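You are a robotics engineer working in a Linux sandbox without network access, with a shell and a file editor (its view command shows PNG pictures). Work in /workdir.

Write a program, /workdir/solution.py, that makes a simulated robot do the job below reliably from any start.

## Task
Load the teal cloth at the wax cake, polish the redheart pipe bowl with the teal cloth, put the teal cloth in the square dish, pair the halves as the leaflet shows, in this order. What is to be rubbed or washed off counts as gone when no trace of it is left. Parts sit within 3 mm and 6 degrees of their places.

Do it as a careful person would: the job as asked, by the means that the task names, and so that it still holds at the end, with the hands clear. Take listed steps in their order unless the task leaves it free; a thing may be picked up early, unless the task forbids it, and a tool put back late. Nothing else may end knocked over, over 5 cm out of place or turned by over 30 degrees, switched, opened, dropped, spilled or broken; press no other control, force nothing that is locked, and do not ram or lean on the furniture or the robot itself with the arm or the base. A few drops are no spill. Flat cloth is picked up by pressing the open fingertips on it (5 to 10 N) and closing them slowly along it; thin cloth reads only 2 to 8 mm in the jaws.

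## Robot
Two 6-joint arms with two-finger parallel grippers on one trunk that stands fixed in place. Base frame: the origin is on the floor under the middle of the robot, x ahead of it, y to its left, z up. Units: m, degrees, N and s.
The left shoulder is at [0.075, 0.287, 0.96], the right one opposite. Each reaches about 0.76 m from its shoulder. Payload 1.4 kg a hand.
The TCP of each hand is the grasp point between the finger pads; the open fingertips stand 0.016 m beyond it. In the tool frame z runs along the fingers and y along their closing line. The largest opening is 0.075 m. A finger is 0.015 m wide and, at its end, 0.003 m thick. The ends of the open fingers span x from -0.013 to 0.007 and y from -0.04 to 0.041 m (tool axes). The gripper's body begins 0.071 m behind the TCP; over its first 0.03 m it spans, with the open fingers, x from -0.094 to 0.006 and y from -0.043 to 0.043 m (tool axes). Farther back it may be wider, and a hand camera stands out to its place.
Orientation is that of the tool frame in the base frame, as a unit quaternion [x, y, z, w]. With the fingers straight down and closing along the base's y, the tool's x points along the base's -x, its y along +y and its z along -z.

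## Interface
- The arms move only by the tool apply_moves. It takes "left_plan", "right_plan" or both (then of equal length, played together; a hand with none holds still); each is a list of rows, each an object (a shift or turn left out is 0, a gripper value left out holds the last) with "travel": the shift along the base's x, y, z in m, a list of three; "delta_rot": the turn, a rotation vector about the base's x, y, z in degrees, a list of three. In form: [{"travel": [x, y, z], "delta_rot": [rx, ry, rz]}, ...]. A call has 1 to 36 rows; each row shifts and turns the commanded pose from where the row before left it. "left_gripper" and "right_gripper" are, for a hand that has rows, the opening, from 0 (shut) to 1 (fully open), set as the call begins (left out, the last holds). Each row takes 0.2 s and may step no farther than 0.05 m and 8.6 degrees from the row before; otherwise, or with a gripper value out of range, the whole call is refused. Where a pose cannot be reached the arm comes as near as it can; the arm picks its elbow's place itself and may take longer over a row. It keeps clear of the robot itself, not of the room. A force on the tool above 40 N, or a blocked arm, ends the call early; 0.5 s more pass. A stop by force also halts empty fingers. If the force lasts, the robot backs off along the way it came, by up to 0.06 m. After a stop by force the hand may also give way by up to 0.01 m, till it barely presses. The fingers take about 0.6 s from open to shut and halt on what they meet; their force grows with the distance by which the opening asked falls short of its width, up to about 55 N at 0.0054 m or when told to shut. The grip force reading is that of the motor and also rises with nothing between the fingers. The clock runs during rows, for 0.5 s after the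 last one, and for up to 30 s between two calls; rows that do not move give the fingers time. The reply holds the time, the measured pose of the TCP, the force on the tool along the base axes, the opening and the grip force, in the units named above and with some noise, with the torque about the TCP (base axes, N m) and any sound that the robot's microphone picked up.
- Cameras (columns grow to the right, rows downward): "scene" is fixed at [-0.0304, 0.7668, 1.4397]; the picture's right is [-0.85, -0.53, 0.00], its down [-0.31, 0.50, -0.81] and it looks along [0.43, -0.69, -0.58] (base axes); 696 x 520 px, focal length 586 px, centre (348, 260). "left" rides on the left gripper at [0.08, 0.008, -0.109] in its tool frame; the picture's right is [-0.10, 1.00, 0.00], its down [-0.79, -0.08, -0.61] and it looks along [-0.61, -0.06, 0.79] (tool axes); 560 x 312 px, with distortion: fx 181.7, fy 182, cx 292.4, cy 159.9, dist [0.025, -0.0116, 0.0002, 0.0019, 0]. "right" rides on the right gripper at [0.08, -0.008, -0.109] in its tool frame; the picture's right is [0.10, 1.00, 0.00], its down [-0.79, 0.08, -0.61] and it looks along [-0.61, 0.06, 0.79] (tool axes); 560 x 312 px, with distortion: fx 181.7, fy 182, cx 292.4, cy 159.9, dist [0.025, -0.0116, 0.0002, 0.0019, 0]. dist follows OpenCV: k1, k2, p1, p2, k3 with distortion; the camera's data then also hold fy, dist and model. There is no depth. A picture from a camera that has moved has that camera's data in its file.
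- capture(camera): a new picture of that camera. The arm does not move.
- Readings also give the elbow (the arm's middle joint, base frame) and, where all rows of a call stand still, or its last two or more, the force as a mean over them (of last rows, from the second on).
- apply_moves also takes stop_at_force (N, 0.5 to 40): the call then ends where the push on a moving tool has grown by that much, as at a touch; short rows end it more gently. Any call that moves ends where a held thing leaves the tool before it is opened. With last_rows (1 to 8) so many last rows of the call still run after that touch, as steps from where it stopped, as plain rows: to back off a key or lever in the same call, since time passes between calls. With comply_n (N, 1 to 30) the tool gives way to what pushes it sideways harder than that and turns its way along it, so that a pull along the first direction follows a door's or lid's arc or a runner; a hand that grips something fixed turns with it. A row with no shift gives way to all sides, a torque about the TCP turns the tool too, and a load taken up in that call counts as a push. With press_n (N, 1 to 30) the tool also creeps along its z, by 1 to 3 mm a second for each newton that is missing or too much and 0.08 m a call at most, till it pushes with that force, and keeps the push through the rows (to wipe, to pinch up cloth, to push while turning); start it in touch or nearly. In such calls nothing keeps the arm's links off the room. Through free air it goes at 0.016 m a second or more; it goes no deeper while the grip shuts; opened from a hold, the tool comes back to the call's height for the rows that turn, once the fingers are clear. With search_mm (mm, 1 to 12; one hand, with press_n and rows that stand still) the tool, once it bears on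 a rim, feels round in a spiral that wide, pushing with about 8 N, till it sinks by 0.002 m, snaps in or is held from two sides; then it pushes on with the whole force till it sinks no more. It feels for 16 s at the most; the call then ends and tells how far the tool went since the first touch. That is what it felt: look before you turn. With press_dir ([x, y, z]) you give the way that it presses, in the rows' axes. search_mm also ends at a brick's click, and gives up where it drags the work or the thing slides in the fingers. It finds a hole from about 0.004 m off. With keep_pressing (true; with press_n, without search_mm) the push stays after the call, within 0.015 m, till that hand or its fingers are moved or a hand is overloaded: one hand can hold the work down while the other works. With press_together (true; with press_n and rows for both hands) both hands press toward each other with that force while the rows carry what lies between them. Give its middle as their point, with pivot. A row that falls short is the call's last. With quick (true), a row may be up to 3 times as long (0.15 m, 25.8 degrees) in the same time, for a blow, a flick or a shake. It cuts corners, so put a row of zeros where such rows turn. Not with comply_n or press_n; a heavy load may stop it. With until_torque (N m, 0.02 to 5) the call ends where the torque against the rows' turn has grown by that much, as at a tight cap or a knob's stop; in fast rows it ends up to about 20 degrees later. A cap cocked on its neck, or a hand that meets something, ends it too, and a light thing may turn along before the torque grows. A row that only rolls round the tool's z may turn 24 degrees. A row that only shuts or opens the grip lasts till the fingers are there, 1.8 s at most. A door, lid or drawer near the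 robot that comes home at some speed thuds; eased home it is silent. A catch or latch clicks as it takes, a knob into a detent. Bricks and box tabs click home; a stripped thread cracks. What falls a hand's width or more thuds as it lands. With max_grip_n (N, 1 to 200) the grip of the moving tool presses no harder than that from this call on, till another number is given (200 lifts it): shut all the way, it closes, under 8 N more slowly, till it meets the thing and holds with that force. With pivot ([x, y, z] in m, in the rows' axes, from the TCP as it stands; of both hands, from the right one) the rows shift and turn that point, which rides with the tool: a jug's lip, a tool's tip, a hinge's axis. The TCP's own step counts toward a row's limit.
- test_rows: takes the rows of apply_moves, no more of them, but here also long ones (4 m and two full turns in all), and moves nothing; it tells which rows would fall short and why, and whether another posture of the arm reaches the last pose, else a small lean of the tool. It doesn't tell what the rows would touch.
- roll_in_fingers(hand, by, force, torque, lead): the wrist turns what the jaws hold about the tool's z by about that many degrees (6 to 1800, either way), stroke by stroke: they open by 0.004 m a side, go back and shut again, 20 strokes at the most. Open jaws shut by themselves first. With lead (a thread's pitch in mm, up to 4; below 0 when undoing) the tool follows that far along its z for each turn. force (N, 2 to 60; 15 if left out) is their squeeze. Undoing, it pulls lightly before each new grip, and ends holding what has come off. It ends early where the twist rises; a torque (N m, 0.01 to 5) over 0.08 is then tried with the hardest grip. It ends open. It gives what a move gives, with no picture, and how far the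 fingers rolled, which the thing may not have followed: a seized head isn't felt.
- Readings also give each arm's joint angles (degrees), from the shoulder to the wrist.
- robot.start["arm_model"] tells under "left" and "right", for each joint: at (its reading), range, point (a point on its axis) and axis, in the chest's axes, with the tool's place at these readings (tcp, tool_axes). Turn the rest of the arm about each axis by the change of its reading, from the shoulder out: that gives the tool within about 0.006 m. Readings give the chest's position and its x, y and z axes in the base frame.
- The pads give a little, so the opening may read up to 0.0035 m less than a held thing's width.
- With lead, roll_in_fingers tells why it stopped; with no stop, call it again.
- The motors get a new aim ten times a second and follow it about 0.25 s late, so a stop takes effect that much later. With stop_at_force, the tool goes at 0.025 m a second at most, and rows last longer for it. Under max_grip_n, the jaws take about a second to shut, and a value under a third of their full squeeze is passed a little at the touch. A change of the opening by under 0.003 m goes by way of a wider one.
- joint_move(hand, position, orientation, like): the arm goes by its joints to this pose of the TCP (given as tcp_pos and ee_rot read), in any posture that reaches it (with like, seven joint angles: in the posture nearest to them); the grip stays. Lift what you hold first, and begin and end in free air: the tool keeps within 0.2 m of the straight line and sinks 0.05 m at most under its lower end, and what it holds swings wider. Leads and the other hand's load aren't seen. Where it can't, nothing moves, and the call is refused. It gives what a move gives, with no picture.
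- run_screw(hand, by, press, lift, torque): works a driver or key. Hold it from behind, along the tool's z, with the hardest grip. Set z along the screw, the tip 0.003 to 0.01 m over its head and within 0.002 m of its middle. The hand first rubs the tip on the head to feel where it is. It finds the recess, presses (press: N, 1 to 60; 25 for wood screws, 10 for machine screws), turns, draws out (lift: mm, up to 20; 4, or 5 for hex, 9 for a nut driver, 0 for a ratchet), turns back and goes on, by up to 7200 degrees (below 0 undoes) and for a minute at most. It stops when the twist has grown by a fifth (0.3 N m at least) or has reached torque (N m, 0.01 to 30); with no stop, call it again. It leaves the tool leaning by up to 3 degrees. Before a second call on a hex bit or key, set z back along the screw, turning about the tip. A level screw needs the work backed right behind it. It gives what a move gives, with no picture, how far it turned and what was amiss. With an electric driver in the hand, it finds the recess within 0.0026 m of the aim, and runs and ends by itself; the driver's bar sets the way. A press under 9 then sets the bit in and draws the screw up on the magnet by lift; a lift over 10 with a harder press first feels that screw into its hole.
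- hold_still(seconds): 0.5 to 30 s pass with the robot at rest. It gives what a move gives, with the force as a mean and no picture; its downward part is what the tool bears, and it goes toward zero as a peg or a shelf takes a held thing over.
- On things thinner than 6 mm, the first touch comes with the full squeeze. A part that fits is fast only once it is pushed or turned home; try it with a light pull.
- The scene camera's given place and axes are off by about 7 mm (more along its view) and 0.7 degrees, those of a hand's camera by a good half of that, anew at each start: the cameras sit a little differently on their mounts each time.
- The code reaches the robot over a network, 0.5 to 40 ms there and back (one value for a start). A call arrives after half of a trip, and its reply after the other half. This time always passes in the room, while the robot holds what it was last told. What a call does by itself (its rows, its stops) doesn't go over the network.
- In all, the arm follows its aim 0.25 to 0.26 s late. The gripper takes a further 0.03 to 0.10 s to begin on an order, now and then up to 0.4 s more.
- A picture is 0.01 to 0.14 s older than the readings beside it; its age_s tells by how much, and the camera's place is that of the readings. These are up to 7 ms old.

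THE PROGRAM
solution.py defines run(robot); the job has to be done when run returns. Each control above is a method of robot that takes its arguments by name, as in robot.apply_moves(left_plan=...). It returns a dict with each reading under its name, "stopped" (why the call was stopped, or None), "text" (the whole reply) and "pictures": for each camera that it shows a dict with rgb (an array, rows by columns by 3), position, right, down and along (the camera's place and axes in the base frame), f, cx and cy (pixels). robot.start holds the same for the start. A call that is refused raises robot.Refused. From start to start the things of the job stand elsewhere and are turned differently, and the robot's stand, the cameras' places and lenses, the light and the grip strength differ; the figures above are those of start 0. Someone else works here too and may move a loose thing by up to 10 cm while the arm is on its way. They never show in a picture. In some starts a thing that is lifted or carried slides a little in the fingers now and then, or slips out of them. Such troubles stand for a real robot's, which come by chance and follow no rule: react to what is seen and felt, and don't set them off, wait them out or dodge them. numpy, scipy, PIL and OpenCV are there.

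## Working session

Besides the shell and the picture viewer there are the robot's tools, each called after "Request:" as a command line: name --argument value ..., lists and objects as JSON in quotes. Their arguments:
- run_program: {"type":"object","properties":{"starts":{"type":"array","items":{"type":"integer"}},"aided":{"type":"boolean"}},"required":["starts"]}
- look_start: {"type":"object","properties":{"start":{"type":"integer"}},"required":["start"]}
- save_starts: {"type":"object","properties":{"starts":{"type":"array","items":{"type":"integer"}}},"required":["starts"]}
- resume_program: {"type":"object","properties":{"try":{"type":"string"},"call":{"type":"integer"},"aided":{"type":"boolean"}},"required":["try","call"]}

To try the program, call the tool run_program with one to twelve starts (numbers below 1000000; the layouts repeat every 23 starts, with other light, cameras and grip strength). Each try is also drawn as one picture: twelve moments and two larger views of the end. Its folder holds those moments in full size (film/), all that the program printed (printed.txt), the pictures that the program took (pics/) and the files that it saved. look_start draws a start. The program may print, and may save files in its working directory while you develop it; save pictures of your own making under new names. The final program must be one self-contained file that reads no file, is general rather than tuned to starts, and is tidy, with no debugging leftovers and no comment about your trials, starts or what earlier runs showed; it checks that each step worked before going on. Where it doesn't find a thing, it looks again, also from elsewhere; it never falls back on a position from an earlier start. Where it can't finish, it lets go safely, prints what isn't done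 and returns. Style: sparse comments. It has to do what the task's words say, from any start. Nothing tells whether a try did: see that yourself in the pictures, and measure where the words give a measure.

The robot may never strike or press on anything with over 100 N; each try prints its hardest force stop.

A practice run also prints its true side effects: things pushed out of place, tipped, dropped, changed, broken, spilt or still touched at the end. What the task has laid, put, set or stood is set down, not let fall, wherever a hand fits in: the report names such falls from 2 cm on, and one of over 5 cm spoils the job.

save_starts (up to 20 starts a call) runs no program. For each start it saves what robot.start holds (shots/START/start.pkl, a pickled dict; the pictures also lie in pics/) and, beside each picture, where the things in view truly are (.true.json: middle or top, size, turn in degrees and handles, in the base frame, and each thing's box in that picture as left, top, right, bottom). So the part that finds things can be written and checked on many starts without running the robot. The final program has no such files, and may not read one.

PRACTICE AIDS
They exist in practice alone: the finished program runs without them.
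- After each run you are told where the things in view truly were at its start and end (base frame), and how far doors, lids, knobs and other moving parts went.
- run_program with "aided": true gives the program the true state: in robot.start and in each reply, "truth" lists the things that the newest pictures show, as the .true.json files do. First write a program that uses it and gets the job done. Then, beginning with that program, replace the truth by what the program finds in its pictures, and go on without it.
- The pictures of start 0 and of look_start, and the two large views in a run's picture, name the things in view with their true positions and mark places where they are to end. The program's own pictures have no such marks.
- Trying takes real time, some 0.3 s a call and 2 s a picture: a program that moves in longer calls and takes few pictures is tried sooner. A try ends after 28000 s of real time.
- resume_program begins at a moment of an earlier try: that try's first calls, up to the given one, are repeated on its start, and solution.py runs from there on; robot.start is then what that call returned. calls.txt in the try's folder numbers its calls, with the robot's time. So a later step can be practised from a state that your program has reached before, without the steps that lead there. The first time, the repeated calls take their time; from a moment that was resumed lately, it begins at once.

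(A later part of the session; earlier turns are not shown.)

```bash
cd /workdir; wc -l src/*.py; cat t8.py
```

```text
   153 src/a_kin.py
   176 src/b_shapes.py
   231 src/c_view.py
   292 src/d_arms.py
   487 src/e_world.py
   244 src/f_plan.py
   414 src/g_hands.py
   298 src/h_job.py
    30 src/hooks.py
  2325 total
from t2 import *
import h_job
from h_job import *
np.set_printoptions(precision=0,suppress=True)
def job(s):
    w,T=fake_world(s); j=Job.__new__(Job); j.__dict__.update(w.__dict__); return j,T
if __name__=='__main__':
    j,T=job(0); arm=j.right
    for held in (None,1):
        arm.held=held and Body(HANGING,shift(*TIP))
        for y in (-.45,-.33,-.2,-.1,0,.1):
            o=[]
            for x in (.2,.22,.24,.26,.28,.3,.33,.36):
                V=j.viewpoint(arm,np.array([x,y,TABLE]))
                o.append('   -   ' if V is None else f'{np.degrees(np.arcsin(np.clip(norm(V[:2,2])*np.sign(V[0,2]),-1,1))):4.0f}/{arm.lowest(V)*1e3:2.0f}')
            print(held,y,*o)
```

```bash
cd /workdir; cat src/g_hands.py
```

```text
from f_plan import *

GRIP = 40
WIGGLE = np.outer([0.6, 0.9, -1.2, -1.6, 1.6, 2., -1., 0.], np.eye(6)[4])
SURVEY = ((0.42, -25, 0.93, 32), (0.53, -28, 0.88, 35), (0.52, -8, 0.88, 35), (0.40, 15, 0.89, 15),
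          (0.26, -5, 0.90, 5), (0.27, -55, 0.90, 5), (0.40, -50, 0.90, 20))


def polar(side, radius, outward, z, tilt):
    """A pose by its distance from the shoulder and its angle away from the robot's middle."""
    R = rz(side * outward)
    return pose(aim(side * outward, tilt), (0.06, 0.3 * side, z) + radius * R[:, 0])


def parked(side):
    return pose(aim(0, 10), (0.27, 0.38 * side, 0.93))


def hover(T):
    return shift(*(0.055 * UP - 0.03 * T[:3, 2] * (1, 1, 0))) @ T


class Hands(World):
    """Looking, picking up and setting down."""

    def park(self, arm):
        if norm(arm.T[:3, 3] - parked(arm.side)[:3, 3]) > 0.05:
            arm.travel(parked(arm.side))

    def move(self, arm, T, height=CRUISE, **options):
        """Sends one hand somewhere, with the other out of its way."""
        if not self.other(arm).steadying:
            self.park(self.other(arm))
        arm.travel(T, height, **options)

    def begin(self):
        """Finds the rack, which anchors everything else, and looks over the table with both hands."""
        racks = [self.overview(self.robot.start['pictures']['scene'])]
        for arm in self.arms:
            arm.jump(ik(arm.side, parked(arm.side)))
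        for outward in (45, 15, -30):
            if max(rack.merit for rack in racks) < 0.7:
                for arm in self.arms:
                    arm.travel(polar(arm.side, 0.22, outward, 0.95, 10))
                racks.append(self.overview(self.robot.capture(camera='scene')['pictures']['scene']))
        for arm in self.arms:
            if max(rack.merit for rack in racks) < 0.5:
                self.move(arm, polar(arm.side, *SURVEY[0]))
                racks.append(self.overview(self.robot.capture(camera=arm.name)['pictures'][arm.name]))
        rack = max(racks, key=lambda rack: rack.merit)
        trace('rack', rack.T[:3, 3] * 1e3, [round(r.merit, 2) for r in racks])  # dev
        if rack.merit < 0.45:
            raise Trouble('the rack was not found')
        self.rack = rack.moved(cov=spread(0.01, 0.01))
        for arm in self.arms:
            mounted = False
            for place in SURVEY:
                self.move(arm, polar(arm.side, *place))
                mounted = mounted or self.find_mount(arm)
                view = self.look(arm)
                trace(arm.name, 'survey', mounted, view.rack, view.score)  # dev

    def viewpoint(self, arm, point, veer=0):
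        """A pose from which the hand's camera sees a point of the table just below the fingers."""
        azimuth = np.degrees(np.arctan2(point[1] - 0.3 * arm.side, point[0] - 0.06)) + veer
        tilts = np.r_[5:48:3, 2:-32:-3]
        R, height = aim(azimuth, tilts), (0.22 if arm.held else 0.18) + 0.0012 * np.maximum(5 - tilts, 0)
        eye = np.r_[point[:2], TABLE] + np.outer(height, UP) - np.outer(0.17 * np.tan(np.radians(tilts + 20)), rz(azimuth)[:, 0])
        poses = pose(R, eye - R @ arm.mount[:3, 3])
        balls = hand_balls(OPEN, arm.side)
        fine = (joint_room(arm.joints(poses)) > 8) & (box_distance(apply(poses, balls[:, :3]), *self.platform()) > balls[:, 3] + 0.015).all(-1)
        return poses[fine.argmax()] if fine.any() else None

    def look_at(self, point, focus, veer=0):
        for arm in sorted(self.arms, key=lambda a: (a.held is not None, -a.side * point[1])):
            T = self.viewpoint(arm, point, veer)
            if T is not None and not arm.steadying:
                self.move(arm, T, opening=None if arm.held else OPEN)
                return self.look(arm, focus)

    def sight(self, arm, name):
        return name in self.look(arm, [name]).fresh

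    def lose(self, name):
        if name in self.things:
            self.things[name].trust = min(self.things[name].trust, 0.2)
        raise Trouble(f'the {name} is not where it was')

    def knows(self, name):
        return name in self.things and self.things[name].trust > 0.5

    def find(self, name):
        """A thing whose place is unsure is looked for round where it last was, then all over the table."""
        near = zip([0, 0, *ring(0.09, 4)], (0, 35, 0, 0, 0, 0)) if name in self.last_seen else ()
        points = [(self.last_seen[name] + d, veer) for d, veer in near]
        points += [(np.array([x, y, TABLE]), 0) for y in (-0.2, -0.4, 0., 0.2, 0.4) for x in (0.25, 0.36, 0.52, 0.7)]
        for point, veer in points:
            if self.knows(name):
                break
            trace('seeking', name, point * 1e3)  # dev
            view = self.look_at(point, [name], veer)
            for at in self.strays(view, name)[:2] if view and name in self.fallen else ():
                if not self.knows(name):
                    views = [self.look_at(at, (), veer) for veer in (-45, 0, 45)]
                    self.recognise(name, at, [v for v in views if v] or [view])
        if not self.knows(name):
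            self.upset(name)
            raise Trouble(f'the {name} was not found')
        return self.things[name]

    def upset(self, name):
        """From now on it is in doubt on which side a part lies."""
        if name in PARTS:
            self.things.pop(name, None)
            self.last_seen.setdefault(name, self.rack.middle)
            self.fallen.add(name)

    def check_unmoved(self, name, planned):
        moved = between(planned, self.things[name].T)
        if norm(moved[:3]) > 0.012 or norm(moved[3:]) > 12:
            raise Trouble(f'the {name} has moved')

    def hover_over(self, arm, name, T):
        """Brings the hand over its pose T on a part, and makes sure that the part is still there."""
        planned = self.things[name].T
        self.move(arm, hover(planned @ T), opening=OPEN)
        if not self.sight(arm, name):
            self.lose(name)
        self.check_unmoved(name, planned)
        return planned

    def reach_for(self, arm, name, grasp):
        """Brings the open fingers round a part in steps, with a look after each."""
        planned, roomy = self.hover_over(arm, name, grasp.T), grasp.gap >= PICK_GAP
        arm.mishaps.append(self.things[name].T @ grasp.T)
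        for height in (0.028, 0.) if roomy else (0.028, 0.014, 0.):
            arm.go(shift(z=height) @ self.things[name].T @ grasp.T, 0.012, opening=grasp.gap)
            for _ in range(3):
                seen = self.sight(arm, name)
                if not seen and height > 0.02 and self.things[name].trust < 0.4:
                    self.lose(name)
                self.check_unmoved(name, planned)
                goal = shift(z=height) @ self.things[name].T @ grasp.T
                trace('reach', height, seen, self.things[name].merit, arm.miss(goal, TIP))  # dev
                across = 2.2 if roomy else 0.9
                if arm.settle(goal, TIP, (across, across, 4 if height else 1.8), 2.5, 5) == 0 or roomy:
                    break
        if norm(arm.miss(goal, TIP)[:3]) > 0.005:
            raise Trouble(f'the fingers did not get round the {name}')

    def take_hold(self, arm, name, grasp):
        self.reach_for(arm, name, grasp)
        arm.grip(0, GRIP)
        trace('shut', arm.gap * 1e3)  # dev
        if grasp.width == WIDTH and 0.005 < arm.gap - WIDTH < 0.01:
            arm.grip(arm.gap + 0.01)
            away = self.things[name].T[:3, :3] @ ((apply(grasp.T, TIP) - STUD[name.split()[1]]) * (1, 0, 1))
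            away[2] = max(away[2], 0)
            clear = shift(*0.0045 * away / norm(away)) @ arm.T
            arm.go(clear, 0.003)
            arm.settle(clear, TIP, (1.5, 1.5, 1.8), 3, 2)
            arm.grip(0, GRIP)
            trace('shut again', arm.gap * 1e3, arm.miss(clear, TIP))  # dev
        if abs(arm.gap - grasp.width) > 0.003:
            raise Trouble(f'the grip on the {name} is not square')
        arm.mishaps.pop()

    def pick(self, arm, name, grasp):
        self.take_hold(arm, name, grasp)
        self.sight(arm, name)
        part = self.things.pop(name)
        if upright(part.T):
            self.fallen.discard(name)
        T = inv(arm.T) @ part.T
        trace('in hand', between(inv(grasp.T), T))  # dev
        T[:3, :3] = turn(np.degrees(np.cross(T[:3, :3] @ grasp.T[:3, 1], (0, 1, 0)))) @ T[:3, :3]
        T[1, 3] -= apply(T, part.shape.middle)[1]
        arm.held = Body(part.shape, T, material=part.material)
        arm.held.name, arm.held.rest, arm.held.width = name, rest_of(name.split()[1], part.T), arm.gap

    def watch(self, arm, focus=()):
        """A look with something in the hand."""
        if not self.still_holds(arm):
            raise Trouble(f'the {arm.held.name} slipped out of the fingers')
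        return self.look(arm, focus)

    def carry(self, arm, place):
        self.move(arm, place @ inv(arm.held.T))
        self.watch(arm, [arm.held.name])

    def bring(self, arm, place, step=0.01, **options):
        arm.go(place @ inv(arm.held.T), step, **options)
        self.watch(arm)

    def off(self, arm, place):
        """How the held part lies in the frame of its place."""
        return between(np.eye(4), inv(place) @ arm.T @ arm.held.T)

    def height_over(self, arm, place):
        return apply(inv(place) @ arm.T @ arm.held.T, arm.held.shape.corners)[:, 2].min()

    def release(self, arm, T, gap):
        """Lets go of a part that rests at T, and lifts the hand off it."""
        held, arm.held = arm.held, None
        self.things[held.name] = part = held.moved(T, 4 * FLAT)
        self.last_seen[held.name] = part.middle
        part.trust = 0.8
        arm.relax(rest=4, opening=gap)
        arm.go(shift(z=0.03) @ arm.T, 0.012)
        return self.look(arm, [held.name])

    def put_down(self, arm, place, gap):
        name = arm.held.name
        arm.mishaps.append(place @ inv(arm.held.T))
        self.carry(arm, shift(z=0.035) @ place)
        self.bring(arm, shift(z=0.006) @ place)
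        arm.mishaps.pop()
        for _ in range(2):
            height = self.height_over(arm, shift(z=TABLE))
            trace('down', self.off(arm, place), height * 1e3)  # dev
            if height < 0.0012:
                break
            arm.go(shift(z=-height - 0.002) @ arm.T, 0.004, touching=True)
            self.watch(arm)
        self.release(arm, settled(name.split()[1], arm.T @ arm.held.T), gap)
        if name in self.fallen:
            self.upset(name)

    def line_up(self, arm, place, mm, slant=0.):
        """Holds the part at a place in the air, above all true to a line through it with this slant."""
        for _ in range(4):
            trace('over', self.off(arm, place), slant)  # dev
            goal = place @ shift(y=slant * np.clip(self.off(arm, place)[0], -0.003, 0.003))
            if arm.settle(goal @ inv(arm.held.T), arm.held.T[:3, 3], mm, (2, 2, 0.9), 2) == 0:
                return
            self.watch(arm)

    def steered(self, arm, place, mm, deg, joints):
        """Joint angles that bring the held part nearest to a place, by some joints only."""
        return arm.correction(arm.within_reach(place @ inv(arm.held.T)), arm.held.T[:3, 3], np.sqrt(np.diag(spread(mm, deg))), joints)

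    def holding(self, arm, place):
        return arm.joints(arm.within_reach(place @ inv(arm.held.T)))

    def seat_bowl(self, arm, home, aside):
        """The bowl's low end dips into the pocket, slides along it to the rail, and then the high end drops in."""
        def at(x, z, dip, y=0.):
            return home @ pose(ry(dip), (x, y, z))

        self.carry(arm, at(-0.013, 0.035, DIP))
        self.bring(arm, at(-0.009, 0.014, DIP, aside), 0.007)
        self.line_up(arm, at(-0.009, 0.012, DIP, aside), (3, 0.7, 2.5))
        down = [self.steered(arm, at(0, z, DIP, aside), (30, 0.3, 0.3), (3, 30, 0.7), [1, 4, 5]) for z in (0., -0.004)]
        arm.follow(np.vstack([np.linspace(arm.q, down[0], 6)[1:], np.linspace(*down, 8) + WIGGLE]), touching=True, rest=1)
        self.watch(arm)
        trace('dipped', self.off(arm, home), arm.force)  # dev
        if self.off(arm, home)[2] > 0.0068:
            return False, self.off(arm, home)[1]
        ahead = [self.holding(arm, at(*step)) for step in ((0.005, 0., DIP - 2), (0.003, -0.003, 0), (0., -0.006, 0))]
        path = [np.linspace(arm.q, ahead[0], 7)[1:], np.linspace(*ahead[:2], 3)[1:], np.linspace(*ahead[1:], 8) + WIGGLE / 2]
        arm.follow(np.vstack(path), touching=True, rest=1)
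        self.watch(arm)
        trace('sunk', self.off(arm, home), arm.force)  # dev
        return apply(inv(home) @ arm.T @ arm.held.T, (-LENGTH / 2, 0, 0))[2] < 0.0035, self.off(arm, home)[1]

    def seat_stem(self, arm, home, aside):
        """The stem comes down on the bowl's slope and slides on it, straight away from the shoulder, till the rail holds it back.

        The arm is stiff in that direction alone, so the stem sets out as far to the side as the slide will take back.
        """
        slant = np.tan(np.radians(self.holding(arm, home)[0] - yaw_of(home)))
        over = home @ shift(-0.006, aside - 0.006 * slant, 0.0045)
        self.carry(arm, home @ shift(-0.016, 0, 0.021))
        self.bring(arm, over @ shift(-0.002, -0.002 * slant, 0.0015), 0.007)
        self.line_up(arm, over, (2.8, 0.7, 2.2), slant)
        down = self.steered(arm, shift(z=-self.height_over(arm, home) - 0.002) @ arm.T @ arm.held.T, (99, 99, 0.3), 99, [1])
        arm.follow(np.linspace(arm.q, down, 5)[1:], touching=True, rest=1)
        self.watch(arm)
        trace('down', self.off(arm, home), self.height_over(arm, home) * 1e3, arm.force)  # dev
        for _ in range(3):
            beyond = max(self.off(arm, home)[0], 0) + 0.006
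            ahead = self.steered(arm, home @ shift(beyond, 0, -0.001), (0.3, 99, 0.3), (99, 1, 99), [1, 2, 3])
            arm.follow(np.linspace(arm.q, ahead, 7)[1:], touching=True, rest=1)
            trace('force', arm.force)  # dev
            arm.relax(rest=1)
            self.watch(arm)
            (x, y, _, _, _, yaw), height = self.off(arm, home), self.height_over(arm, home)
            trace('pushed', self.off(arm, home), height * 1e3, arm.force)  # dev
            if x < beyond - 0.003:
                # The rail and the bowl tell better than the camera how deep the stem lies in the fingers.
                arm.held.T = arm.held.T @ shift(-x, 0, -height)
                return x > -0.004 and abs(y) < 0.0014 and abs(yaw) < 3 and height < 0.004, y - slant * x
            if height > 0.0045:
                break
        # It rides on top of the rail, so it reaches farther ahead than it seemed to.
        arm.held.T = arm.held.T @ shift(0.005, 0, 0)
        return False, 0.

    def seat(self, arm, name):
        """Each new try aims off by half of what the last one strayed."""
        home, aside = self.home(name), 0.
        way_in, most = (self.seat_bowl, 0.001) if 'bowl' in name else (self.seat_stem, 0.0025)
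        for _ in range(4):
            seated, strayed = way_in(arm, home, aside)
            if seated:
                break
            aside = np.clip(aside - 0.5 * strayed, -most, most)
        else:
            raise Trouble(f'the {name} does not go into its place')
        if not self.examine(self.release(arm, home, RACK_GAP), name):
            self.inspect(name)

    def inspect(self, name):
        """Looks at a part's place in the rack from several sides until it shows the part there."""
        point = apply(self.home(name), describe(name)[0].middle)
        for veer in (0, 25, -25):
            view = self.look_at(point, [name], veer)
            if view and self.examine(view, name):
                return
        raise Trouble(f'the {name} is not in its place')

    def lies_at(self, name, place, within):
        """Whether a part lies at the place that belongs to another, or to itself."""
        return name in self.things and norm((self.things[name].middle - self.home(place)[:3, 3])[:2]) < within

    def pull(self, name, arm, nip, way):
        self.reach_for(arm, name, nip)
        arm.grip(0, 15)
        trace('nipped', arm.gap * 1e3)  # dev
        if arm.gap > 0.018:
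            arm.mishaps.pop()
            arm.go(shift(*way + 0.003 * UP) @ arm.T, 0.006)
        arm.relax(rest=4, opening=nip.gap)

    def drag(self, name, arm, poke, way):
        planned = self.hover_over(arm, name, poke)
        for height in (0.02, 0.007):
            arm.go(shift(z=height) @ self.things[name].T @ poke, 0.01, opening=0, max_grip_n=GRIP)
            self.sight(arm, name)
            self.check_unmoved(name, planned)
            T = self.things[name].T @ poke
            arm.settle(shift(z=height) @ T, TIP, (2, 2, 3), 4)
        T, pull = arm.within_reach(shift(z=-0.003) @ T), 1.5 * way / norm(way)
        path = [arm.lean(arm.joints(arm.within_reach(shift(z=z) @ T)), -push * UP, TIP) for z, push in ((0.005, 0), (0.002, 0), (0, 1), (0, 2), (0, 3))]
        path += [arm.lean(arm.joints(shift(*s * way) @ T), pull - 3 * UP, TIP) for s in np.linspace(0, 1, int(norm(way) / 0.005))]
        arm.follow(path, touching=True, rest=1)
        trace('dragged', arm.miss(shift(*way) @ T, TIP), arm.force)  # dev

    def draw_in(self, name):
        """Draws a part nearer: by its corners if the fingers get round them, else with the shut tips on top of it."""
        planner, kind, part = Planner(self, [name]), name.split()[1], self.things[name]
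        pull = planner.pull(kind, part)
        arm, hold, way = pull or planner.drag(kind, part)
        trace('DRAG', name, bool(pull), arm.name, way * 1e3, apply(hold.T if pull else hold, TIP) * 1e3, [round(x) for x in arm.joints(part.T @ (hold.T if pull else hold))], true(name))  # dev
        (self.pull if pull else self.drag)(name, arm, hold, way)
        part = self.things[name]
        part.T, part.trust = shift(*way) @ part.T, 0.3
        self.last_seen[name] = part.middle
        arm.go(hover(arm.T), 0.012)
        arm.grip(OPEN)
        self.sight(arm, name)

    def move_part(self, name, route, finish):
        """Follows a route leg by leg, planning anew each time the part lies on the table."""
        for _ in range(9):
            leg = route(self.find(name).T)
            trace('LEG', name, leg.arm.name, leg.last, leg.cost, 'tilt', np.degrees(np.arccos(-leg.grasp.T[2, 2])), 'gap', leg.grasp.gap * 1e3, leg.place[:2, 3] * 1e3, yaw_of(leg.place))  # dev
            if leg.cost > 45 and off_rack(self.rack, self.things[name]) > 0:
                self.draw_in(name)
                continue
            if not np.isfinite(leg.cost):
                raise Trouble(f'no hand can get at the {name}')
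            self.pick(leg.arm, name, leg.grasp)
            if leg.last:
                return finish(leg)
            self.put_down(leg.arm, leg.place, leg.grasp.gap)
        raise Trouble(f'the {name} did not get to its place')

    def route_home(self, name, start):
        return Planner(self, [name, name.replace('stem', 'bowl')]).route_home(name.split()[1], start, self.home(name))

    def pair(self, name):
        if any(arm.held for arm in self.arms):
            self.recover()
        self.move_part(name, lambda T: self.route_home(name, T), lambda leg: self.seat(leg.arm, name))
        trace('DONE', name, true(name))  # dev

    def recover(self):
        """Back to empty hands above the table; the cloth alone stays in its hand."""
        for arm in (self.right, self.left):
            held, arm.steadying = arm.held, False
            if held and not self.still_holds(arm):
                self.last_seen[held.name], arm.held = arm.T[:3, 3], None
                self.upset(held.name)
            if not arm.held and arm.lowest(arm.T) < 0.05 and arm.gap > 0.01:
                arm.relax(rest=3, opening=max(arm.gap + 0.008, RACK_GAP))
            arm.rise(CRUISE, 0.012)
        for arm in self.arms:
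            if arm.held and arm.held.shape.solids:
                self.set_aside(arm)

    def still_holds(self, arm):
        return abs(arm.gap - arm.held.width) < 0.01 if arm.held.shape.solids else arm.gap > 0.0012

    def set_aside(self, arm):
        """Lays the part down as it lay before, or tipped a little where the hand cannot do that."""
        planner, held, tips = Planner(self), arm.held, np.array([0, 12, -12, 24, -24])
        rests = held.rest @ inv(held.T) @ pose(ry(tips)) @ held.T
        rests[:, 2, 3] -= apply(rests, held.shape.corners)[..., 2].min(1)
        places, extra = planner.staging(rests)
        cost = planner.cost(arm, places @ inv(held.T), PICK_GAP) + extra + np.resize(np.abs(tips), len(places))
        if not np.isfinite(cost.min()):
            raise Trouble(f'there is no place to lay the {held.name}')
        self.put_down(arm, places[(cost + 10 * norm(places[:, :3, 3] - arm.T[:3, 3])).argmin()], arm.gap + 0.016)
```

```bash
cd /workdir; cat src/h_job.py
```

```text
from g_hands import *

BOWL = 'redheart bowl'
PINCH_GAP, PRESS = 0.045, 4
HANGING = Shape([], outline(rectangle((-0.04, 0.04), (-0.015, 0.015), 0.035), UP))
HOLD = grasp('bowl', 0, 45, back=0.011)
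RUB = pose(ry(20) @ aim(90, 5), (0.004, 0, 0.003)) @ shift(*-TIP)


class Job(Hands):
    """The steps of the task. The right hand works the cloth while the left one steadies the bowl."""

    def __init__(self, robot):
        super().__init__(robot)
        self.waxed, self.hazy, self.trouble = False, None, None

    def easiest(self, arm, point, azimuths, gap, skip, turn_cost=0.):
        """The most upright comfortable pose with the fingertips at a point."""
        azimuth, tilt = np.meshgrid(azimuths, np.arange(-32, 42, 3))
        poses = tips_at(aim(azimuth, tilt), point)
        cost = Planner(self, skip).cost(arm, poses, gap) + np.maximum(0.1 * tilt, -0.2 * tilt) + turn_cost
        if not np.isfinite(cost.min()):
            raise Trouble(f'the {arm.name} hand cannot get at the {skip[0]}')
        return poses.reshape(-1, 4, 4)[cost.argmin()]

    def beside(self, arm, T):
        """Above a pose and to the side nearer the arm, so that the hanging cloth hides nothing there."""
        poses = shift(z=0.07) @ T @ pose(p=[(0, -0.06, 0), (0, 0.06, 0)])
        return poses[norm(poses[:, :2, 3] - (0.3, 0.3 * arm.side)).argmin()]

    def take_cloth(self):
        arm = self.right
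        cloth, skew = self.find('cloth'), np.tile([0, -12, 12, -25, 25], 2)
        T = self.easiest(arm, cloth.middle, yaw_of(cloth.T) + np.repeat([0, 180], 5) + skew, PINCH_GAP, ['cloth'], 0.12 * np.abs(skew))
        self.move(arm, shift(z=0.035) @ hover(T), opening=OPEN)
        self.look(arm, ['cloth'])
        if self.things['cloth'].trust < 0.5 or norm(self.things['cloth'].middle - cloth.middle) > 0.015:
            raise Trouble('the cloth has moved')
        T = shift(*self.things['cloth'].middle - cloth.middle) @ T
        arm.go(shift(z=0.025) @ T, 0.015, opening=PINCH_GAP)
        view = self.look(arm)
        if view.sample(view.maps['teal'], view.project(apply(T, TIP) + ring(0.012, 8))).mean() < 0.5:
            self.lose('cloth')
        arm.go(shift(z=0.007) @ T, 0.008)
        arm.settle(shift(z=0.005) @ T, TIP, (3, 3, 3), 4)
        arm.go(shift(z=-0.014) @ T, 0.005, touching=True)
        arm.send(rest=10, opening=0, max_grip_n=7)
        arm.send(rest=3, opening=0, max_grip_n=200)
        trace('pinch', arm.gap * 1e3, 'tilt', np.degrees(np.arccos(-T[2, 2])), arm.force, arm.miss(T, TIP))  # dev
        self.things.pop('cloth')
        arm.held = Body(HANGING, shift(*TIP))
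        arm.held.name = 'cloth'
        arm.go(shift(z=0.07) @ T, 0.01)
        self.watch(arm)

    def scrub(self, arm, face, T, reach, edge, rounds, drive):
        """Presses the cloth on a face and moves it to and fro along the face's x; gives the distance that it slid.

        The arm is soft, so it also leans, by the forces in drive (aside, forth, back), which are tuned stroke by stroke.
        """
        along, across, normal = face[:3, :3].T
        arm.go(shift(*0.012 * normal) @ T, 0.01)
        arm.settle(shift(*0.012 * normal) @ T, TIP, 3, 4, 2)
        way, at, distance = -1, 0., 0.
        path = [arm.lean(arm.joints(shift(*z * normal) @ T), -push * normal, TIP) for z, push in ((0.007, 0), (0.003, 0), (0, 1), (0, 2.5), (0, PRESS))]
        for lap in range(rounds):
            for _ in range(1 if lap < 4 else 3):
                for s, share in ((-0.6, 0.7), (0., 1), (0.6, 1), (1, 1), (1, 1)):
                    q = arm.joints(shift(*way * s * reach * along) @ T)
                    path.append(arm.lean(q, way * share * drive[way] * along + drive[0] * across - PRESS * normal, TIP))
                way = -way
            arm.follow(path, touching=True)
            x, y, z = -arm.miss(T, TIP)[:3] @ face[:3, :3]
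            trace('scrub', np.array([x, y, z]) * 1e3, drive[-way], drive[0], arm.force, arm.gap * 1e3)  # dev
            drive[-way] = np.clip(drive[-way] + np.clip(130 * (reach + way * x), -1, 1), -0.8, 2 * PRESS)
            drive[0] = np.clip(drive[0] - 70 * y, -2, 2)
            if z < -0.007 or abs(x) > edge or not self.still_holds(arm):
                break
            distance, at, path = distance + abs(x - at) * (1 if lap < 4 else 3), x, []
        arm.go(shift(*0.04 * normal) @ T, 0.012)
        return distance

    def load_cloth(self):
        arm = self.right
        if not arm.held:
            self.take_cloth()
        wax = self.find('wax')
        top = apply(wax.T, (0, 0, 0.032))
        T = self.easiest(arm, top, yaw_of(wax.T) + np.arange(0, 360, 15), 0.004, ['wax'])
        self.move(arm, self.beside(arm, T), 0.045)
        if 'wax' not in self.watch(arm, ['wax']).fresh:
            self.lose('wax')
        if norm(self.things['wax'].middle - wax.middle) > 0.015:
            raise Trouble('the wax has moved')
        T = shift(*self.things['wax'].middle - wax.middle) @ T
        arm.go(shift(z=0.04) @ T, 0.015)
        if self.scrub(arm, wax.T @ pose(rz(90)), T, 0.02, 0.036, 6, [0., 1.2, 1.5]) < 0.1:
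            self.lose('wax')
        self.watch(arm)
        self.waxed = True

    def bench_costs(self, planner, places):
        cost = planner.cost(self.left, places @ HOLD.T, HOLD.gap) + planner.cost(self.right, places @ SEAT @ RUB, 0.004)
        return cost + 20 * ramp(norm(places[..., :3, 3] - self.things['wax'].middle), 0.19, 0.1)

    def bench_bowl(self):
        """Sees to it that the bowl lies where one hand can hold it and the other rub it."""
        def benches():
            planner = Planner(self, [BOWL])
            places, extra = planner.staging()
            cost = extra + self.bench_costs(planner, places)
            best = np.argsort(cost)[:25]
            return planner, places[best], cost[best]

        def route(start):
            planner, places, cost = benches()
            return planner.route('bowl', start, places, lambda grasps: planner.costs(grasps, places) + 2 * (cost - cost[0])[:, None])

        self.find('wax')
        for _ in range(3):
            start = self.find(BOWL).T
            planner, _, cost = benches()
            trace('bench', self.bench_costs(planner, start[None]), cost[0])  # dev
            if upright(start) and self.bench_costs(planner, start[None])[0] < cost[0] + 5:
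                return
            if self.right.held and route(start).cost > 45:
                self.lay_cloth_aside()
            self.move_part(BOWL, route, lambda leg: self.put_down(leg.arm, leg.place, leg.grasp.gap))

    def redness(self):
        """The haze greys the bowl; this is its red over its green, as the hand that holds it sees it."""
        view = self.look(self.left, [BOWL])
        inside = cv2.erode(view.cover(self.things[BOWL].pieces()[:1]).astype(np.uint8), np.ones((7, 7))) > 0
        if (inside & ~view.hidden).sum() < 30:
            raise Trouble('the bowl cannot be seen')
        trace('red', np.percentile(view.tint[inside & ~view.hidden, 0], [5, 25, 50, 75, 95]) * 100)  # dev
        return np.median(view.tint[inside & ~view.hidden, 0])

    def rub_bowl(self):
        """Rubs until a whole further round makes the bowl no redder, and gives its redness then."""
        left, right = self.arms
        self.take_hold(left, BOWL, HOLD)
        left.steadying = True
        reds, rubbed, drive = [self.redness()], 0., [0., 0.9, 1.7]
        self.hazy = self.hazy or reds[0]
        face = self.things[BOWL].T @ SEAT
        right.travel(shift(*0.05 * face[:3, 2] + 0.03 * face[:3, 0]) @ face @ RUB, 0.045)
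        right.go(shift(*0.035 * face[:3, 2]) @ face @ RUB, 0.015)
        for _ in range(14):
            self.watch(right)
            face = self.things[BOWL].T @ SEAT
            rubbed += self.scrub(right, face, face @ RUB, 0.009, 0.018, 7, drive)
            trace('rubbed', rubbed * 1e3)  # dev
            if rubbed > 0.15:
                reds, rubbed = reds + [self.redness()], 0.
                if len(reds) > 2 and reds[-1] < reds[-2] + 0.025:
                    break
        else:
            raise Trouble('the cloth does not stay on the bowl')
        self.watch(right)
        self.park(right)
        left.steadying = False
        left.relax(rest=4, opening=PICK_GAP)
        left.go(hover(left.T), 0.012)
        self.sight(left, BOWL)
        return reds[-1]

    def polish(self):
        """Where the bowl stops short of a deep red, fresh wax shows whether more haze comes off."""
        red = 0.
        for _ in range(4):
            self.bench_bowl()
            if not self.waxed or not self.right.held:
                self.load_cloth()
            before, red = red, self.rub_bowl()
            if red > self.hazy + 0.42 or self.hazy + 0.15 < red < before + 0.04:
                return
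            self.waxed = False
        raise Trouble('the haze does not come off the bowl')

    def lay_cloth(self, T):
        arm = self.right
        arm.go(shift(z=0.04) @ T, 0.015)
        arm.settle(shift(z=0.04) @ T, TIP, (2, 2, 8), 5)
        arm.go(T, 0.007, touching=True)
        arm.held, self.last_seen['cloth'] = None, apply(T, TIP)
        arm.relax(rest=4, opening=0.03)
        arm.go(shift(z=0.1) @ T, 0.015)

    def lay_cloth_aside(self):
        places, extra = Planner(self).spots()
        place = places[(extra + 8 * norm(places - (0.4, -0.15, TABLE))).argmin()]
        T = self.easiest(self.right, place + 0.008 * UP, np.arange(0, 360, 15), 0.03, ['cloth'])
        self.move(self.right, shift(z=0.09) @ T, 0.045)
        self.lay_cloth(T)

    def put_cloth(self):
        arm = self.right
        if not arm.held and self.cloth_in_dish():
            return
        if not arm.held:
            self.take_cloth()
        dish = self.find('dish')
        T = self.easiest(arm, apply(dish.T, (0, 0, 0.016)), yaw_of(dish.T) + np.array([90, -90, 0, 180]), 0.03, ['dish'], np.array([0, 0, 4, 4]))
        self.move(arm, shift(z=0.09) @ T, 0.045)
        self.watch(arm, ['dish'])
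        if self.things['dish'].trust < 0.5 or norm(self.things['dish'].middle - dish.middle) > 0.015:
            raise Trouble('the dish has moved')
        self.lay_cloth(shift(*self.things['dish'].middle - dish.middle) @ T)
        self.look(arm, ['dish', 'cloth'])
        if not self.cloth_in_dish():
            raise Trouble('the cloth is not in the dish')

    def cloth_in_dish(self):
        cloth, dish = self.find('cloth'), self.find('dish')
        P = np.abs(apply(inv(dish.T), cloth.patch)[:, :2])
        trace('cloth in dish', apply(inv(dish.T), cloth.middle) * 1e3, (P < (0.068, 0.058)).all(1).mean(), true('dish'))  # dev
        return (P < (0.068, 0.058)).all(1).mean() > 0.88

    def next_part(self, left_over, faults):
        """Strays go first, bowls before stems and easy parts before hard ones, which leaves more room for those."""
        best, least = None, np.inf
        for name in left_over:
            bowl = name.replace('stem', 'bowl')
            blocked = any(self.lies_at(other, name, 0.04) for other in left_over if other != name)
            stray = name in self.fallen or name in self.things and off_rack(self.rack, self.things[name]) == 0
            cost = 40 * faults[name] + 35 * ('stem' in name) + 200 * blocked - 100 * stray
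            if cost < least and faults[name] < 7 and (name == bowl or bowl not in left_over):
                cost += np.clip(self.route_home(name, self.things[name].T).cost - 22, 0, 30) if self.knows(name) else 30
                best, least = (name, cost) if cost < least else (best, least)
        return best

    def pair_all(self):
        """Seats every part, then looks over the whole rack and does again whatever has not stayed in its place."""
        faults = dict.fromkeys(PARTS, 0)
        left_over = sorted(PARTS, key=lambda name: name != BOWL)
        for _ in range(3):
            while left_over:
                name = self.next_part(left_over, faults)
                if name is None:
                    raise Trouble(f'these are not in their places: {", ".join(left_over)}')
                if self.attempt(self.pair, name):
                    left_over.remove(name)
                    continue
                faults[name] += 1
                if faults[name] % 2 == 0 and name in self.things and off_rack(self.rack, self.things[name]) > 0:
                    self.upset(name)
                bowl = name.replace('stem', 'bowl')
                if faults[name] > 1 and bowl != name and not self.lies_at(name, name, 0.04) and not self.attempt(self.inspect, bowl):
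                    left_over.append(bowl)
            stems = [name for name in PARTS if 'stem' in name]
            for y in (-0.07, 0.07):
                view = self.look_at(apply(self.rack.T, (0, y, 0.04)), ())
                stems = [name for name in stems if not (view and vantage(view, self.things[name]) > 0.9 and self.examine(view, name))]
            left_over = [name for name in stems if not self.attempt(self.inspect, name)]
            if not left_over:
                return
        raise Trouble(f'these do not stay in their places: {", ".join(left_over)}')

    def attempt(self, step, *arguments):
        """Tells whether a step worked; after any trouble the hands are cleared first."""
        try:
            step(*arguments)
            return True
        except Trouble as trouble:
            trace('TROUBLE', trouble)  # dev
            print(f'Setback: {trouble}.')
            self.trouble = trouble
        for _ in range(3):
            try:
                self.recover()
                return False
            except Trouble as trouble:
                trace('TROUBLE in recovery', trouble)  # dev
                print(f'Setback while clearing the hands: {trouble}.')
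        return False

    def finish(self):
        """Lays down whatever is still held and takes the hands away."""
        self.attempt(self.recover)
        if self.right.held and not self.right.held.shape.solids:
            self.attempt(self.lay_cloth_aside)
        for arm in self.arms:
            self.attempt(self.park, arm)


def run(robot):
    job = Job(robot)
    steps = [(job.begin, 2, 'looking over the table'), (job.polish, 8, 'waxing the cloth and polishing the redheart bowl'),
             (job.put_cloth, 6, 'putting the cloth in the dish'), (job.pair_all, 1, 'pairing the halves')]
    try:
        while steps and any(job.attempt(steps[0][0]) for _ in range(steps[0][1])):
            steps.pop(0)
    except Exception as error:
        trace('ERROR', __import__('traceback').format_exc())  # dev
        job.trouble = error
    job.finish()
    print(f'Not done: {"; ".join(step[2] for step in steps)} ({job.trouble})' if steps else 'Done.')
```

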